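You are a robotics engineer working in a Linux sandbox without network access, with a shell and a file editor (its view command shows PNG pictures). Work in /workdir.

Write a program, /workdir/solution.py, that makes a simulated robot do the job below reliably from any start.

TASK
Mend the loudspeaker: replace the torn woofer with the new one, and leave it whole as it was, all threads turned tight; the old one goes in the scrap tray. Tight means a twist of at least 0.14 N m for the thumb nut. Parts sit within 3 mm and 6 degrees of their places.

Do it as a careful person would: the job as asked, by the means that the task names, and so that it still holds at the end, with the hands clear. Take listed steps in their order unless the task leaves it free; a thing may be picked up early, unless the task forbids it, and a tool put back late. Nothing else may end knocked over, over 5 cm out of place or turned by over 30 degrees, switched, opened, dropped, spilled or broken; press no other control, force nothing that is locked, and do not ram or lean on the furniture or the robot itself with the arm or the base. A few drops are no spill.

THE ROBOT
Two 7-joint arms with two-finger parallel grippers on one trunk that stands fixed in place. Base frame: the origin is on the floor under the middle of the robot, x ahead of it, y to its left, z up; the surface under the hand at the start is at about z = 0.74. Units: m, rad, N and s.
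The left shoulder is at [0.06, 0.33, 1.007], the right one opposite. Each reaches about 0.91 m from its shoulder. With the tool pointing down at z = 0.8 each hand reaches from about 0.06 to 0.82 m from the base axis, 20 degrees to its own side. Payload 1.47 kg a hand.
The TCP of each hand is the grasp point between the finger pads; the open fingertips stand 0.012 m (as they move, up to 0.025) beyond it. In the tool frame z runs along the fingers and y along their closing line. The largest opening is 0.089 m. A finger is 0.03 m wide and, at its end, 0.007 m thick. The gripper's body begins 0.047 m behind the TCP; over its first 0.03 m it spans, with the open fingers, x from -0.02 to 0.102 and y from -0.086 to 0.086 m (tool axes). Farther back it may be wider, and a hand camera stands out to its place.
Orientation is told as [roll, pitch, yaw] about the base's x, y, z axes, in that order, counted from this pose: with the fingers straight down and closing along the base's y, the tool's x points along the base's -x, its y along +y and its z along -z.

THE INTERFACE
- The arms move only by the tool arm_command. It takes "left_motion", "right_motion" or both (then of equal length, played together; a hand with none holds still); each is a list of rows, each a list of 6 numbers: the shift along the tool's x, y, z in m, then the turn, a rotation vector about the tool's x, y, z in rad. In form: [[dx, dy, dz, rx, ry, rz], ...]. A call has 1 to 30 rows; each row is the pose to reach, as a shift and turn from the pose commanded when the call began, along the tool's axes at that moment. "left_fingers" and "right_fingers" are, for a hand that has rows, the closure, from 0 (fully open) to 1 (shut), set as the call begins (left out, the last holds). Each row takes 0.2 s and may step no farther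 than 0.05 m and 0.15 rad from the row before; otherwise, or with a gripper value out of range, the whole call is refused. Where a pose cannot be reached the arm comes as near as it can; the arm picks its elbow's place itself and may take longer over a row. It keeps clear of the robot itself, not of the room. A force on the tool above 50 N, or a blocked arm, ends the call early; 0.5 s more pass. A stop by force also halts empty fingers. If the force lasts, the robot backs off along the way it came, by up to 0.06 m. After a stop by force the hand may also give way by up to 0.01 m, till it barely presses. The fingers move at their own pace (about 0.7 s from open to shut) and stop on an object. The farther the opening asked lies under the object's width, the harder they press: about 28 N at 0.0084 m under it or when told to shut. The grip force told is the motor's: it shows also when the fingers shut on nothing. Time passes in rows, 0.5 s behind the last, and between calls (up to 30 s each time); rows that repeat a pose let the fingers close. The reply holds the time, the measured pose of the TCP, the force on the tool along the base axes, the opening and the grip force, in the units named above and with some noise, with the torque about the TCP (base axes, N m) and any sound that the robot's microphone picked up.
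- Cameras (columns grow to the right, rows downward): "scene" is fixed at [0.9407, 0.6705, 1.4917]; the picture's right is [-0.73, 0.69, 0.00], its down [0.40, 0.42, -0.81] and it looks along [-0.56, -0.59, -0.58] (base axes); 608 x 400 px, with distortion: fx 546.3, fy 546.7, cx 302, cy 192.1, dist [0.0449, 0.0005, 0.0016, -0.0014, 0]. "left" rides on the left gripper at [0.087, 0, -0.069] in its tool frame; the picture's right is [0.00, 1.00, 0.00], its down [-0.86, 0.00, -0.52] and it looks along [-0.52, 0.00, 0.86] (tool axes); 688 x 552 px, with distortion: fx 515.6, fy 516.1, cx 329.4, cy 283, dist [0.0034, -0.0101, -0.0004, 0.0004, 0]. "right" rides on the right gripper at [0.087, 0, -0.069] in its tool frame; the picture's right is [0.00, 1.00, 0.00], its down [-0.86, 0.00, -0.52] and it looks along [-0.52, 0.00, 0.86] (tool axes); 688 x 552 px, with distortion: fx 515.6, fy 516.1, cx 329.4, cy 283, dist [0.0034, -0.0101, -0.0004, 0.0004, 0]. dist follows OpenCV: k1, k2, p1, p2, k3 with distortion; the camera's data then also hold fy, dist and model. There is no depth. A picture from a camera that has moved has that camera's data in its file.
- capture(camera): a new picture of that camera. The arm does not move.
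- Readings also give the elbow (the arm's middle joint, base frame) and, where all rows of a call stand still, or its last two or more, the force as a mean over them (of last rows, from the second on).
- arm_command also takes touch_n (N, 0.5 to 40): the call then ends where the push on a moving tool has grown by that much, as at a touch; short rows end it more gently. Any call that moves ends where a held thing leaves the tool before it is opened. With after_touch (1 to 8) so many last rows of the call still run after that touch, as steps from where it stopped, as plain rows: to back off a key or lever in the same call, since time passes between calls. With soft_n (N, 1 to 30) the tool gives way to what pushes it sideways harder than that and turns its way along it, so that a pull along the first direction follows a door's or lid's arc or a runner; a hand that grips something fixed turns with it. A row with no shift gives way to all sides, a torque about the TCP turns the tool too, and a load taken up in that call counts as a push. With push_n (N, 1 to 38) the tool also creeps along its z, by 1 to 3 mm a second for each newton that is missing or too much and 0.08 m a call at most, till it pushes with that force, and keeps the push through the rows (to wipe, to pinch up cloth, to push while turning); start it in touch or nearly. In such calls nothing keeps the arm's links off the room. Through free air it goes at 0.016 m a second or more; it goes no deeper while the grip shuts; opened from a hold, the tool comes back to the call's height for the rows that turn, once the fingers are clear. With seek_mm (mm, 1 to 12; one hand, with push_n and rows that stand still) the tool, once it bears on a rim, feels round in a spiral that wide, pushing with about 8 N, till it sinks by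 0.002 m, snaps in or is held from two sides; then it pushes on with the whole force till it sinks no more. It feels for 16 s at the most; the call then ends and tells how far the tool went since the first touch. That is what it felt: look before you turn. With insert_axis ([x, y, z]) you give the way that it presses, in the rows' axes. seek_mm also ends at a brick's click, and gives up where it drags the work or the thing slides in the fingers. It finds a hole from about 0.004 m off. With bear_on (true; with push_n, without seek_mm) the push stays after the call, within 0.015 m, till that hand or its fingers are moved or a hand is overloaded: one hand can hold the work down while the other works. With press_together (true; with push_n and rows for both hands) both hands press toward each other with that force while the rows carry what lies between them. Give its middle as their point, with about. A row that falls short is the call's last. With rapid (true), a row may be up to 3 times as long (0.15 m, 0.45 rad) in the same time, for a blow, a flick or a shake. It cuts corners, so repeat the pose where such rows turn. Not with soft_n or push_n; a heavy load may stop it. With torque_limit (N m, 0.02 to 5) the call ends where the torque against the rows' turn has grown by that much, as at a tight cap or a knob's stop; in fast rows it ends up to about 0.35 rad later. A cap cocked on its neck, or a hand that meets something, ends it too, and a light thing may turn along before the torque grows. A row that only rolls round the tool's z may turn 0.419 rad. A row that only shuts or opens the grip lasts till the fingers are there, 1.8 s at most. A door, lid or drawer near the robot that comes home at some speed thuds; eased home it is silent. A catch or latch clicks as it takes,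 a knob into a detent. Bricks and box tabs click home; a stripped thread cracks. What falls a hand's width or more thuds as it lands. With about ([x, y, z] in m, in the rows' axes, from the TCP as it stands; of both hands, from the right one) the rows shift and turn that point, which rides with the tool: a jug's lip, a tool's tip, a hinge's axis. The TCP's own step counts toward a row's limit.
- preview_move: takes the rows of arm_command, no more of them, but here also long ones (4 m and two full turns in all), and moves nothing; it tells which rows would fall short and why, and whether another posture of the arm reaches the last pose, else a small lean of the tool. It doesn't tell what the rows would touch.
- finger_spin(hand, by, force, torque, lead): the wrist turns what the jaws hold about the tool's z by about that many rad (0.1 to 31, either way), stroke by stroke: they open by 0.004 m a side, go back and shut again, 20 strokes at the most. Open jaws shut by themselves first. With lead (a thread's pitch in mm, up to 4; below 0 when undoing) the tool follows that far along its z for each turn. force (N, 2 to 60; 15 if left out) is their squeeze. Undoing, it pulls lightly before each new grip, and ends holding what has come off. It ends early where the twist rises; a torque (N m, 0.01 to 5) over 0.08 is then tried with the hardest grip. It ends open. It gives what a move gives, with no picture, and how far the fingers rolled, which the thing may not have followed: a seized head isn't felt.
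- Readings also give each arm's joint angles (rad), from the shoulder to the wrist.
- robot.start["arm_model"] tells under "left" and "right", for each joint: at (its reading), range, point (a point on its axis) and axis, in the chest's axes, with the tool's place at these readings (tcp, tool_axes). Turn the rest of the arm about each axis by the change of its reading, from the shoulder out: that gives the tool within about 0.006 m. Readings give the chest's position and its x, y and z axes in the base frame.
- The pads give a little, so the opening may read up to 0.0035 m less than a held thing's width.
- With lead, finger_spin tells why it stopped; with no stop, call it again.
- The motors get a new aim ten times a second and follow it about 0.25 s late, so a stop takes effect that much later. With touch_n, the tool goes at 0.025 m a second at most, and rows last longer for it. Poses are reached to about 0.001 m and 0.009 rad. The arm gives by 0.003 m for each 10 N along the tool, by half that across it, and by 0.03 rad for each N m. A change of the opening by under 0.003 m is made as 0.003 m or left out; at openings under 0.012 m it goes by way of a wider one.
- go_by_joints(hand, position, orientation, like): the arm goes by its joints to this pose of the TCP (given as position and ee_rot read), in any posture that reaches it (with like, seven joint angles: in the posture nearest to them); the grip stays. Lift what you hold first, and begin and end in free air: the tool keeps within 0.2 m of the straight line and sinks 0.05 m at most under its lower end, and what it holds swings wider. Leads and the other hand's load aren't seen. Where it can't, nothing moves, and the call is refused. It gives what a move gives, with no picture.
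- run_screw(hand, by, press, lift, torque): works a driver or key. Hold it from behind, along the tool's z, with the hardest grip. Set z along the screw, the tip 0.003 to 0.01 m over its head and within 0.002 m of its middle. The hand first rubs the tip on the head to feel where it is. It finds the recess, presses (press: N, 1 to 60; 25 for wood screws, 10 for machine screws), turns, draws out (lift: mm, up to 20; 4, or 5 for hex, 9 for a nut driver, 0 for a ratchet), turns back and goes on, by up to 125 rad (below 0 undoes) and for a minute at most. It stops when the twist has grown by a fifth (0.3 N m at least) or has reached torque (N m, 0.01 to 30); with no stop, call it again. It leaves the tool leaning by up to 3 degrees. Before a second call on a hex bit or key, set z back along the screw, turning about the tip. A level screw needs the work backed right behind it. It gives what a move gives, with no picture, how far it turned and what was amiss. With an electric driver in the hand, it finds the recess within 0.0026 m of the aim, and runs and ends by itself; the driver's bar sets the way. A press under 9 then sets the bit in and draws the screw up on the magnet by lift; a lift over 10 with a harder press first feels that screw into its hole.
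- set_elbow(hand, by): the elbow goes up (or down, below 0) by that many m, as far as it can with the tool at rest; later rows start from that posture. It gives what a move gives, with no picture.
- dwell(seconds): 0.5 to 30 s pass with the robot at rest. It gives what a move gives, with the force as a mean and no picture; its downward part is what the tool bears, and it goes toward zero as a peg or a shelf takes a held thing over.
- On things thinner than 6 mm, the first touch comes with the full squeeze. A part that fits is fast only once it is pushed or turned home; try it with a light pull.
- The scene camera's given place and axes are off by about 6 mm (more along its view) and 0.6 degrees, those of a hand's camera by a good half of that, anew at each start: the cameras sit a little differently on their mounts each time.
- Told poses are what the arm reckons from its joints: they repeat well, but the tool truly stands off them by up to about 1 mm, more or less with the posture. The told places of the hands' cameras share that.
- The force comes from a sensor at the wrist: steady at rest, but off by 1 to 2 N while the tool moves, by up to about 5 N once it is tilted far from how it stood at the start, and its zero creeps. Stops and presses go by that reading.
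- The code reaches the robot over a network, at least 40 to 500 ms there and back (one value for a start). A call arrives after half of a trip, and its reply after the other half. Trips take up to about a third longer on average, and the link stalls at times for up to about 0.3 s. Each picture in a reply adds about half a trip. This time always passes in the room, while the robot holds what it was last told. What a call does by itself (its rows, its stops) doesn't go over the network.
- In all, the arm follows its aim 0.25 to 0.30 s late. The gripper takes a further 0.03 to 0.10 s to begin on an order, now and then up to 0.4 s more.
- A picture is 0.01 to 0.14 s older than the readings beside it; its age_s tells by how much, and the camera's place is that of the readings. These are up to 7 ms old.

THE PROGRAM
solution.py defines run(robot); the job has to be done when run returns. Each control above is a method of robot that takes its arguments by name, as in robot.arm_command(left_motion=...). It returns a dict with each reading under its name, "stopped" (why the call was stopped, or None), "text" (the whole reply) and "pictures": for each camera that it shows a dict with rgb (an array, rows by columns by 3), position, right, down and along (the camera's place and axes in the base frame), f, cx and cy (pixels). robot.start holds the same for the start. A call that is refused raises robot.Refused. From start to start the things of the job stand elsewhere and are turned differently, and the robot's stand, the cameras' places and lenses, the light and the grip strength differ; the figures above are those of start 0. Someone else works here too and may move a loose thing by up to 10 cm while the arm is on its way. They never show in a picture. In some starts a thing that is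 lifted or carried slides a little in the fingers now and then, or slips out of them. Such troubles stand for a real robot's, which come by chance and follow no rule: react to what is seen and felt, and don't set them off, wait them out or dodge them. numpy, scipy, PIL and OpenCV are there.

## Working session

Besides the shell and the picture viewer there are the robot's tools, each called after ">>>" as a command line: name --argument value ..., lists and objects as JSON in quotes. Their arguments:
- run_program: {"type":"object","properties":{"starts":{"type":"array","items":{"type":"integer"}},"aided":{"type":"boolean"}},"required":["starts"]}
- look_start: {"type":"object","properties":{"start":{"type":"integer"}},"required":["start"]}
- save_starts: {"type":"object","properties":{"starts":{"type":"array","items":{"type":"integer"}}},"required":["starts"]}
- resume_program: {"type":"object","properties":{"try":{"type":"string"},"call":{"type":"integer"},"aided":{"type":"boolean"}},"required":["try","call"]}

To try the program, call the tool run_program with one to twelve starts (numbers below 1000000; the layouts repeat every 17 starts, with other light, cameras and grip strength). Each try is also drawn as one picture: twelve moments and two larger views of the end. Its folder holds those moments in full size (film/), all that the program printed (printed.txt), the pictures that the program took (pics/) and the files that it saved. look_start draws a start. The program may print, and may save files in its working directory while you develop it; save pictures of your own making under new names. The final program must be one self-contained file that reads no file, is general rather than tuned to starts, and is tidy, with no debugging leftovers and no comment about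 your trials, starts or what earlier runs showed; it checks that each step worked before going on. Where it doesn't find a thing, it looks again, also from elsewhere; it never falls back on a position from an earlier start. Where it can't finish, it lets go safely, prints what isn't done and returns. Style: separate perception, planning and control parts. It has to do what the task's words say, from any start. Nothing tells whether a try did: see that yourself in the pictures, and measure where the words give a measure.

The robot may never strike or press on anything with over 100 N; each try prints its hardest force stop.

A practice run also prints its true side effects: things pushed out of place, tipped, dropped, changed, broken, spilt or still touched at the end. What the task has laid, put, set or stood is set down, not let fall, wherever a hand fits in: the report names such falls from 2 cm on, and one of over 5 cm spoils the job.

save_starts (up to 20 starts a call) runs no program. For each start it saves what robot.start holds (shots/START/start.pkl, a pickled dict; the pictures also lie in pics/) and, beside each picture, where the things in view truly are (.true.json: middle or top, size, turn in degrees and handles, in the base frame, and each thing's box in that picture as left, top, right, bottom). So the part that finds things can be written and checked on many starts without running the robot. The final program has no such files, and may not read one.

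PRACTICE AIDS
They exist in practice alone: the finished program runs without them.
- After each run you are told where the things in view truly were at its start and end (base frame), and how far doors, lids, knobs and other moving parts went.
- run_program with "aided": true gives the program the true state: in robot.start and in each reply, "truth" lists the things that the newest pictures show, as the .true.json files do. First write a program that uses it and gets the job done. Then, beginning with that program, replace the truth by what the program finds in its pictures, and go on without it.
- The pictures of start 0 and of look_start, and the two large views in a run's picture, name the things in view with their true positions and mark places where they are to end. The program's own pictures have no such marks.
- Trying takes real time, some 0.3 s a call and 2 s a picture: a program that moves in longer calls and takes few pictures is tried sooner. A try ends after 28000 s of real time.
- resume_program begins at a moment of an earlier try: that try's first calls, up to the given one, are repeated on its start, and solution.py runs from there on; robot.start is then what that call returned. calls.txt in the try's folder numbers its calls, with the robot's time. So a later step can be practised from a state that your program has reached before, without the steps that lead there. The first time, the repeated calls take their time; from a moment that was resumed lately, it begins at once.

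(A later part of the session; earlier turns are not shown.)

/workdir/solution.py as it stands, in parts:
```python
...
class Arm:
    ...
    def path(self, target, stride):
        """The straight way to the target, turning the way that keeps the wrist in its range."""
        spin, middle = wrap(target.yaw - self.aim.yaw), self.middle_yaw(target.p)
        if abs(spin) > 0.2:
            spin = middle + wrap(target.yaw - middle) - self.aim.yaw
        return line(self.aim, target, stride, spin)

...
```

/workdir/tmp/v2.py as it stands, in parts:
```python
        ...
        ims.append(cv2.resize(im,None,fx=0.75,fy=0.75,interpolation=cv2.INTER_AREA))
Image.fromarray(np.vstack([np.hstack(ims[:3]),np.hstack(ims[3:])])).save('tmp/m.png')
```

>>> run_program --starts '[420,421,422,423,424,5123,7777,12345,40404,98765,314159,777001]' --aided false

```text
start 420: the program ran to its end; ended at 1278 s after 702 calls; force stops 0; side effects: none; picture: runs/040_start420/film.png
truly, at the start (base frame, m): speaker cabinet middle [0.605, 0.027, 0.807], turned -108.0 degrees; new woofer middle [0.455, 0.317, 0.781], turned -109.0 degrees; wire guard middle [0.616, 0.06, 0.884], turned -108.0 degrees; thumb nut middle [0.599, 0.008, 0.877], turned -108.0 degrees; thumb nut middle [0.679, 0.08, 0.877], turned -108.0 degrees; thumb nut middle [0.577, 0.114, 0.877], turned -108.0 degrees; torn woofer middle [0.616, 0.06, 0.843], turned -108.0 degrees; scrap tray top [0.5, -0.247, 0.744], turned -92.0 degrees; blue spares tray middle [0.457, 0.324, 0.746], turned -109.0 degrees; scrap tray middle [0.5, -0.247, 0.752], turned -92.0 degrees
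truly, at the end (base frame, m): speaker cabinet middle [0.605, 0.027, 0.807], turned -108.0 degrees; new woofer middle [0.615, 0.061, 0.843], turned -108.0 degrees; wire guard middle [0.616, 0.061, 0.884], turned -108.0 degrees; thumb nut middle [0.599, 0.008, 0.877], turned 95.0 degrees; thumb nut middle [0.679, 0.08, 0.877], turned -124.0 degrees; thumb nut middle [0.576, 0.114, 0.877], turned -67.0 degrees; torn woofer middle [0.492, -0.247, 0.781], turned -170.0 degrees; scrap tray top [0.5, -0.247, 0.744], turned -92.0 degrees
The loudspeaker is mended and the torn woofer is in the scrap tray.

start 421: the program ran to its end; ended at 1418 s after 710 calls; force stops 0; side effects: none; picture: runs/040_start421/film.png
truly, at the start (base frame, m): speaker cabinet middle [0.613, 0.03, 0.807], turned -84.0 degrees; new woofer middle [0.538, 0.304, 0.781], turned -64.0 degrees; wire guard middle [0.609, 0.065, 0.884], turned -84.0 degrees; thumb nut middle [0.615, 0.01, 0.877], turned -84.0 degrees; thumb nut middle [0.658, 0.109, 0.877], turned -84.0 degrees; thumb nut middle [0.551, 0.097, 0.877], turned -84.0 degrees; torn woofer middle [0.609, 0.065, 0.843], turned -84.0 degrees; scrap tray top [0.646, -0.276, 0.744], turned -105.0 degrees; blue spares tray middle [0.535, 0.31, 0.746], turned -64.0 degrees
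truly, at the end (base frame, m): speaker cabinet middle [0.612, 0.03, 0.807], turned -84.0 degrees; new woofer middle [0.608, 0.064, 0.843], turned -83.0 degrees; wire guard middle [0.608, 0.065, 0.884], turned -84.0 degrees; thumb nut middle [0.615, 0.01, 0.877], turned 134.0 degrees; thumb nut middle [0.658, 0.109, 0.877], turned -90.0 degrees; thumb nut middle [0.551, 0.097, 0.877], turned -35.0 degrees; torn woofer middle [0.653, -0.281, 0.781], turned -45.0 degrees
The loudspeaker is mended and the torn woofer is in the scrap tray.

start 422: the program ran to its end; ended at 1474 s after 760 calls; force stops 0; side effects: none; picture: runs/040_start422/film.png
truly, at the start (base frame, m): speaker cabinet middle [0.573, 0.146, 0.807], turned -69.0 degrees; new woofer middle [0.441, 0.467, 0.781], turned -70.0 degrees; wire guard middle [0.561, 0.179, 0.884], turned -69.0 degrees; thumb nut middle [0.58, 0.127, 0.877], turned -69.0 degrees; thumb nut middle [0.598, 0.234, 0.877], turned -69.0 degrees; thumb nut middle [0.496, 0.196, 0.877], turned -69.0 degrees; torn woofer middle [0.561, 0.179, 0.843], turned -69.0 degrees; scrap tray top [0.43, -0.188, 0.744], turned -101.0 degrees; scrap tray middle [0.43, -0.188, 0.752], turned -101.0 degrees
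truly, at the end (base frame, m): speaker cabinet middle [0.572, 0.146, 0.807], turned -69.0 degrees; new woofer middle [0.56, 0.178, 0.843], turned -69.0 degrees; wire guard middle [0.56, 0.179, 0.884], turned -69.0 degrees; thumb nut middle [0.58, 0.127, 0.877], turned -59.0 degrees; thumb nut middle [0.597, 0.234, 0.877], turned -81.0 degrees; thumb nut middle [0.496, 0.196, 0.877], turned -21.0 degrees; torn woofer middle [0.434, -0.193, 0.781], turned -55.0 degrees
Trouble: the guard does not go down over the studs.
Trouble: the first thumb nut did not take the thread.
The loudspeaker is mended and the torn woofer is in the scrap tray.

start 423: the program ran to its end; ended at 1387 s after 715 calls; force stops 0; side effects: none; picture: runs/040_start423/film.png
truly, at the start (base frame, m): speaker cabinet middle [0.684, 0.224, 0.807], turned -136.0 degrees; new woofer middle [0.48, 0.474, 0.781], turned -88.0 degrees; wire guard middle [0.709, 0.248, 0.884], turned -136.0 degrees; thumb nut middle [0.67, 0.21, 0.877], turned -136.0 degrees; thumb nut middle [0.774, 0.237, 0.877], turned -136.0 degrees; thumb nut middle [0.699, 0.314, 0.877], turned -136.0 degrees; torn woofer middle [0.709, 0.248, 0.843], turned -136.0 degrees; scrap tray top [0.579, -0.061, 0.744], turned -58.0 degrees; scrap tray middle [0.579, -0.061, 0.752], turned -58.0 degrees; blue spares tray middle [0.48, 0.481, 0.746], turned -88.0 degrees
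truly, at the end (base frame, m): speaker cabinet middle [0.659, 0.231, 0.807], turned -129.0 degrees; new woofer middle [0.681, 0.258, 0.843], turned -129.0 degrees; wire guard middle [0.681, 0.258, 0.884], turned -129.0 degrees; thumb nut middle [0.646, 0.215, 0.877], turned -175.0 degrees; thumb nut middle [0.747, 0.254, 0.877], turned -71.0 degrees; thumb nut middle [0.663, 0.322, 0.877], turned 78.0 degrees; torn woofer middle [0.574, -0.064, 0.781], turned -155.0 degrees; scrap tray top [0.579, -0.061, 0.744], turned -58.0 degrees
The loudspeaker is mended and the torn woofer is in the scrap tray.

start 424: the program ran to its end; ended at 1339 s after 692 calls; force stops 0; side effects: none; picture: runs/040_start424/film.png
truly, at the start (base frame, m): speaker cabinet middle [0.529, 0.131, 0.807], turned -92.0 degrees; new woofer middle [0.463, 0.379, 0.781], turned -71.0 degrees; wire guard middle [0.531, 0.166, 0.884], turned -92.0 degrees; thumb nut middle [0.528, 0.111, 0.877], turned -92.0 degrees; thumb nut middle [0.586, 0.202, 0.877], turned -92.0 degrees; thumb nut middle [0.478, 0.207, 0.877], turned -92.0 degrees; torn woofer middle [0.531, 0.166, 0.843], turned -92.0 degrees; scrap tray top [0.575, -0.179, 0.744], turned -88.0 degrees; scrap tray middle [0.575, -0.179, 0.752], turned -88.0 degrees; blue spares tray middle [0.461, 0.386, 0.746], turned -71.0 degrees
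truly, at the end (base frame, m): speaker cabinet middle [0.529, 0.131, 0.807], turned -92.0 degrees; new woofer middle [0.529, 0.166, 0.843], turned -92.0 degrees; wire guard middle [0.53, 0.167, 0.884], turned -92.0 degrees; thumb nut middle [0.528, 0.111, 0.877], turned 21.0 degrees; thumb nut middle [0.585, 0.203, 0.877], turned 132.0 degrees; thumb nut middle [0.477, 0.206, 0.877], turned -114.0 degrees; torn woofer middle [0.57, -0.179, 0.781], turned -165.0 degrees; scrap tray top [0.575, -0.179, 0.744], turned -88.0 degrees
Trouble: the guard is no longer where it was.
The loudspeaker is mended and the torn woofer is in the scrap tray.

start 5123: the program ran to its end; ended at 1253 s after 685 calls; force stops 0; side effects: none; picture: runs/040_start5123/film.png
truly, at the start (base frame, m): speaker cabinet middle [0.545, 0.107, 0.807], turned -140.0 degrees; new woofer middle [0.523, 0.391, 0.781], turned -119.0 degrees; wire guard middle [0.572, 0.129, 0.884], turned -140.0 degrees; thumb nut middle [0.529, 0.094, 0.877], turned -140.0 degrees; thumb nut middle [0.636, 0.112, 0.877], turned -140.0 degrees; thumb nut middle [0.567, 0.196, 0.877], turned -140.0 degrees; torn woofer middle [0.572, 0.129, 0.843], turned -140.0 degrees; scrap tray top [0.458, -0.178, 0.744], turned -94.0 degrees; scrap tray middle [0.458, -0.178, 0.752], turned -94.0 degrees
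truly, at the end (base frame, m): speaker cabinet middle [0.545, 0.107, 0.807], turned -140.0 degrees; new woofer middle [0.572, 0.129, 0.843], turned -140.0 degrees; wire guard middle [0.573, 0.129, 0.884], turned -140.0 degrees; thumb nut middle [0.53, 0.094, 0.877], turned 23.0 degrees; thumb nut middle [0.636, 0.112, 0.877], turned -76.0 degrees; thumb nut middle [0.567, 0.195, 0.877], turned 71.0 degrees; torn woofer middle [0.453, -0.178, 0.781], turned -170.0 degrees; scrap tray top [0.458, -0.178, 0.744], turned -94.0 degrees
The loudspeaker is mended and the torn woofer is in the scrap tray.

start 7777: the program ran to its end; ended at 1487 s after 705 calls; force stops 0; side effects: none; picture: runs/040_start7777/film.png
truly, at the start (base frame, m): speaker cabinet middle [0.65, 0.033, 0.807], turned -71.0 degrees; new woofer middle [0.489, 0.369, 0.781], turned -109.0 degrees; wire guard middle [0.639, 0.066, 0.884], turned -71.0 degrees; thumb nut middle [0.657, 0.014, 0.877], turned -71.0 degrees; thumb nut middle [0.677, 0.12, 0.877], turned -71.0 degrees; thumb nut middle [0.575, 0.084, 0.877], turned -71.0 degrees; torn woofer middle [0.639, 0.066, 0.843], turned -71.0 degrees; scrap tray top [0.412, -0.243, 0.744], turned -87.0 degrees; scrap tray middle [0.412, -0.243, 0.752], turned -87.0 degrees; blue spares tray middle [0.491, 0.376, 0.746], turned -109.0 degrees
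truly, at the end (base frame, m): speaker cabinet middle [0.65, 0.033, 0.807], turned -71.0 degrees; new woofer middle [0.639, 0.066, 0.843], turned -71.0 degrees; wire guard middle [0.638, 0.066, 0.884], turned -71.0 degrees; thumb nut middle [0.657, 0.014, 0.877], turned 72.0 degrees; thumb nut middle [0.677, 0.12, 0.877], turned 147.0 degrees; thumb nut middle [0.574, 0.084, 0.877], turned -114.0 degrees; torn woofer middle [0.416, -0.249, 0.781], turned -60.0 degrees; scrap tray middle [0.412, -0.243, 0.752], turned -87.0 degrees
The loudspeaker is mended and the torn woofer is in the scrap tray.

start 12345: the program ran to its end; ended at 1543 s after 682 calls; force stops 0; side effects: none; picture: runs/040_start12345/film.png
truly, at the start (base frame, m): speaker cabinet middle [0.561, 0.077, 0.807], turned -79.0 degrees; new woofer middle [0.525, 0.35, 0.781], turned -111.0 degrees; wire guard middle [0.555, 0.111, 0.884], turned -79.0 degrees; thumb nut middle [0.565, 0.057, 0.877], turned -79.0 degrees; thumb nut middle [0.601, 0.159, 0.877], turned -79.0 degrees; thumb nut middle [0.494, 0.139, 0.877], turned -79.0 degrees; torn woofer middle [0.555, 0.111, 0.843], turned -79.0 degrees; scrap tray top [0.566, -0.199, 0.744], turned -83.0 degrees; scrap tray middle [0.566, -0.199, 0.752], turned -83.0 degrees; blue spares tray middle [0.528, 0.356, 0.746], turned -111.0 degrees
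truly, at the end (base frame, m): speaker cabinet middle [0.561, 0.077, 0.807], turned -79.0 degrees; new woofer middle [0.555, 0.112, 0.843], turned -79.0 degrees; wire guard middle [0.554, 0.112, 0.884], turned -79.0 degrees; thumb nut middle [0.565, 0.057, 0.877], turned 138.0 degrees; thumb nut middle [0.6, 0.159, 0.877], turned -90.0 degrees; thumb nut middle [0.494, 0.139, 0.877], turned -32.0 degrees; torn woofer middle [0.571, -0.202, 0.781], turned -45.0 degrees; scrap tray top [0.566, -0.199, 0.744], turned -83.0 degrees
The loudspeaker is mended and the torn woofer is in the scrap tray.

start 40404: the program ran to its end; ended at 1349 s after 726 calls; force stops 0; side effects: none; picture: runs/040_start40404/film.png
truly, at the start (base frame, m): speaker cabinet middle [0.605, 0.027, 0.807], turned -108.0 degrees; new woofer middle [0.455, 0.317, 0.781], turned -109.0 degrees; wire guard middle [0.616, 0.06, 0.884], turned -108.0 degrees; thumb nut middle [0.599, 0.008, 0.877], turned -108.0 degrees; thumb nut middle [0.679, 0.08, 0.877], turned -108.0 degrees; thumb nut middle [0.577, 0.114, 0.877], turned -108.0 degrees; torn woofer middle [0.616, 0.06, 0.843], turned -108.0 degrees; scrap tray top [0.5, -0.247, 0.744], turned -92.0 degrees; scrap tray middle [0.5, -0.247, 0.752], turned -92.0 degrees; blue spares tray middle [0.457, 0.324, 0.746], turned -109.0 degrees
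truly, at the end (base frame, m): speaker cabinet middle [0.605, 0.027, 0.807], turned -108.0 degrees; new woofer middle [0.616, 0.06, 0.843], turned -108.0 degrees; wire guard middle [0.616, 0.061, 0.884], turned -108.0 degrees; thumb nut middle [0.598, 0.008, 0.877], turned 94.0 degrees; thumb nut middle [0.679, 0.081, 0.877], turned -120.0 degrees; thumb nut middle [0.575, 0.114, 0.877], turned -50.0 degrees; torn woofer middle [0.493, -0.247, 0.781], turned -175.0 degrees; scrap tray top [0.5, -0.247, 0.744], turned -92.0 degrees
Trouble: the guard is no longer where it was.
The loudspeaker is mended and the torn woofer is in the scrap tray.

start 98765: the program ran to its end; ended at 1337 s after 708 calls; force stops 0; side effects: none; picture: runs/040_start98765/film.png
truly, at the start (base frame, m): speaker cabinet middle [0.605, 0.027, 0.807], turned -108.0 degrees; new woofer middle [0.455, 0.317, 0.781], turned -109.0 degrees; wire guard middle [0.616, 0.06, 0.884], turned -108.0 degrees; thumb nut middle [0.599, 0.008, 0.877], turned -108.0 degrees; thumb nut middle [0.679, 0.08, 0.877], turned -108.0 degrees; thumb nut middle [0.577, 0.114, 0.877], turned -108.0 degrees; torn woofer middle [0.616, 0.06, 0.843], turned -108.0 degrees; scrap tray top [0.499, -0.247, 0.744], turned -92.0 degrees; scrap tray middle [0.499, -0.247, 0.752], turned -92.0 degrees; blue spares tray middle [0.457, 0.324, 0.746], turned -109.0 degrees
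truly, at the end (base frame, m): speaker cabinet middle [0.605, 0.027, 0.807], turned -108.0 degrees; new woofer middle [0.616, 0.06, 0.843], turned -108.0 degrees; wire guard middle [0.616, 0.061, 0.884], turned -108.0 degrees; thumb nut middle [0.599, 0.008, 0.877], turned 97.0 degrees; thumb nut middle [0.679, 0.08, 0.877], turned -123.0 degrees; thumb nut middle [0.576, 0.113, 0.877], turned -54.0 degrees; torn woofer middle [0.494, -0.249, 0.781], turned -175.0 degrees; scrap tray top [0.499, -0.247, 0.744], turned -92.0 degrees
The loudspeaker is mended and the torn woofer is in the scrap tray.

start 314159: the program ran to its end; ended at 1643 s after 741 calls; force stops 0; side effects: none; picture: runs/040_start314159/film.png
truly, at the start (base frame, m): speaker cabinet middle [0.529, 0.131, 0.807], turned -92.0 degrees; new woofer middle [0.463, 0.379, 0.781], turned -71.0 degrees; wire guard middle [0.531, 0.166, 0.884], turned -92.0 degrees; thumb nut middle [0.528, 0.11, 0.877], turned -92.0 degrees; thumb nut middle [0.586, 0.202, 0.877], turned -92.0 degrees; thumb nut middle [0.478, 0.206, 0.877], turned -92.0 degrees; torn woofer middle [0.531, 0.166, 0.843], turned -92.0 degrees; scrap tray top [0.575, -0.179, 0.744], turned -88.0 degrees; blue spares tray middle [0.461, 0.386, 0.746], turned -71.0 degrees; scrap tray middle [0.575, -0.179, 0.752], turned -88.0 degrees
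truly, at the end (base frame, m): speaker cabinet middle [0.529, 0.131, 0.807], turned -93.0 degrees; new woofer middle [0.531, 0.165, 0.843], turned -93.0 degrees; wire guard middle [0.531, 0.166, 0.884], turned -93.0 degrees; thumb nut middle [0.528, 0.11, 0.877], turned 17.0 degrees; thumb nut middle [0.586, 0.202, 0.877], turned -112.0 degrees; thumb nut middle [0.478, 0.206, 0.877], turned -29.0 degrees; torn woofer middle [0.57, -0.179, 0.781], turned -165.0 degrees; scrap tray top [0.575, -0.179, 0.744], turned -88.0 degrees
Trouble: the fingers did not shut on the guard.
The loudspeaker is mended and the torn woofer is in the scrap tray.

start 777001: the program ran to its end; ended at 1433 s after 688 calls; force stops 0; side effects: none; picture: runs/040_start777001/film.png
truly, at the start (base frame, m): speaker cabinet middle [0.529, 0.131, 0.807], turned -92.0 degrees; new woofer middle [0.463, 0.379, 0.781], turned -71.0 degrees; wire guard middle [0.531, 0.166, 0.884], turned -92.0 degrees; thumb nut middle [0.528, 0.11, 0.877], turned -92.0 degrees; thumb nut middle [0.586, 0.202, 0.877], turned -92.0 degrees; thumb nut middle [0.478, 0.206, 0.877], turned -92.0 degrees; torn woofer middle [0.531, 0.166, 0.843], turned -92.0 degrees; scrap tray top [0.575, -0.179, 0.744], turned -88.0 degrees
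truly, at the end (base frame, m): speaker cabinet middle [0.529, 0.131, 0.807], turned -92.0 degrees; new woofer middle [0.531, 0.165, 0.843], turned -92.0 degrees; wire guard middle [0.53, 0.166, 0.884], turned -92.0 degrees; thumb nut middle [0.528, 0.11, 0.877], turned 48.0 degrees; thumb nut middle [0.586, 0.202, 0.877], turned -102.0 degrees; thumb nut middle [0.478, 0.206, 0.877], turned -84.0 degrees; torn woofer middle [0.57, -0.18, 0.781], turned -165.0 degrees; scrap tray top [0.575, -0.179, 0.744], turned -88.0 degrees
The loudspeaker is mended and the torn woofer is in the scrap tray.
```

```bash
cd /workdir && cmp solution.py runs/040_start777001/solution.py && echo "final file unchanged" && grep -c Trouble runs/036_*/printed.txt runs/037_*/printed.txt runs/040_*/printed.txt | grep -v ":0" ; python3 - <<'EOF'
import glob,cv2,numpy as np,os
fs=sorted(glob.glob('runs/040_start314159/pics/*.png'))[3:]
ims=[]
for f in fs[46:70]:
    im=cv2.resize(cv2.imread(f),(250,200),interpolation=cv2.INTER_AREA); cv2.putText(im,os.path.basename(f)[:3],(3,16),0,0.55,(0,255,0),2); ims.append(im)
top=np.vstack([np.hstack(ims[i:i+6]) for i in range(0,24,6)])
end=cv2.imread('runs/040_start314159/film.png')[600:]; end=cv2.resize(end,(1500,int(end.shape[0]*1500/end.shape[1])))
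cv2.imwrite('tmp/m.png',np.vstack([top,end]))
EOF
```

```text
final file unchanged
runs/036_start314/printed.txt:3
runs/037_start413/printed.txt:2
runs/037_start419/printed.txt:1
runs/040_start314159/printed.txt:1
runs/040_start40404/printed.txt:1
runs/040_start422/printed.txt:2
runs/040_start424/printed.txt:1
```

View /workdir/tmp/m.png

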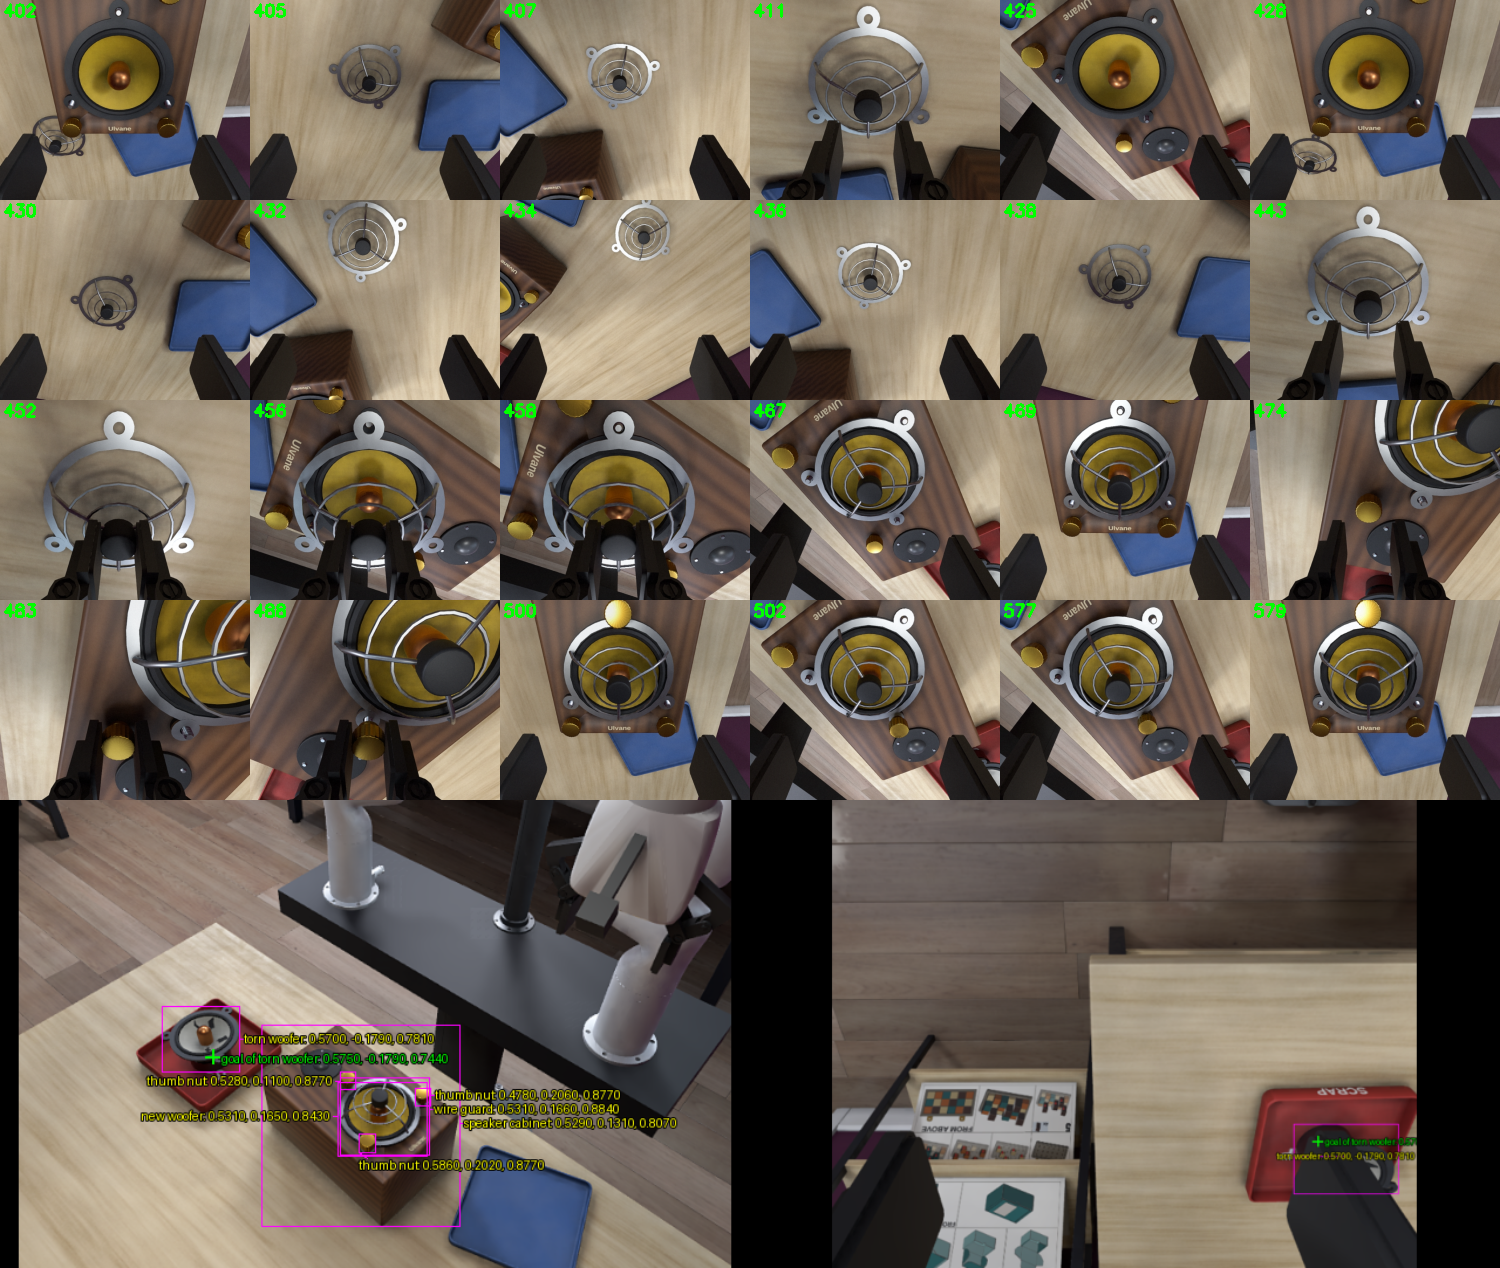

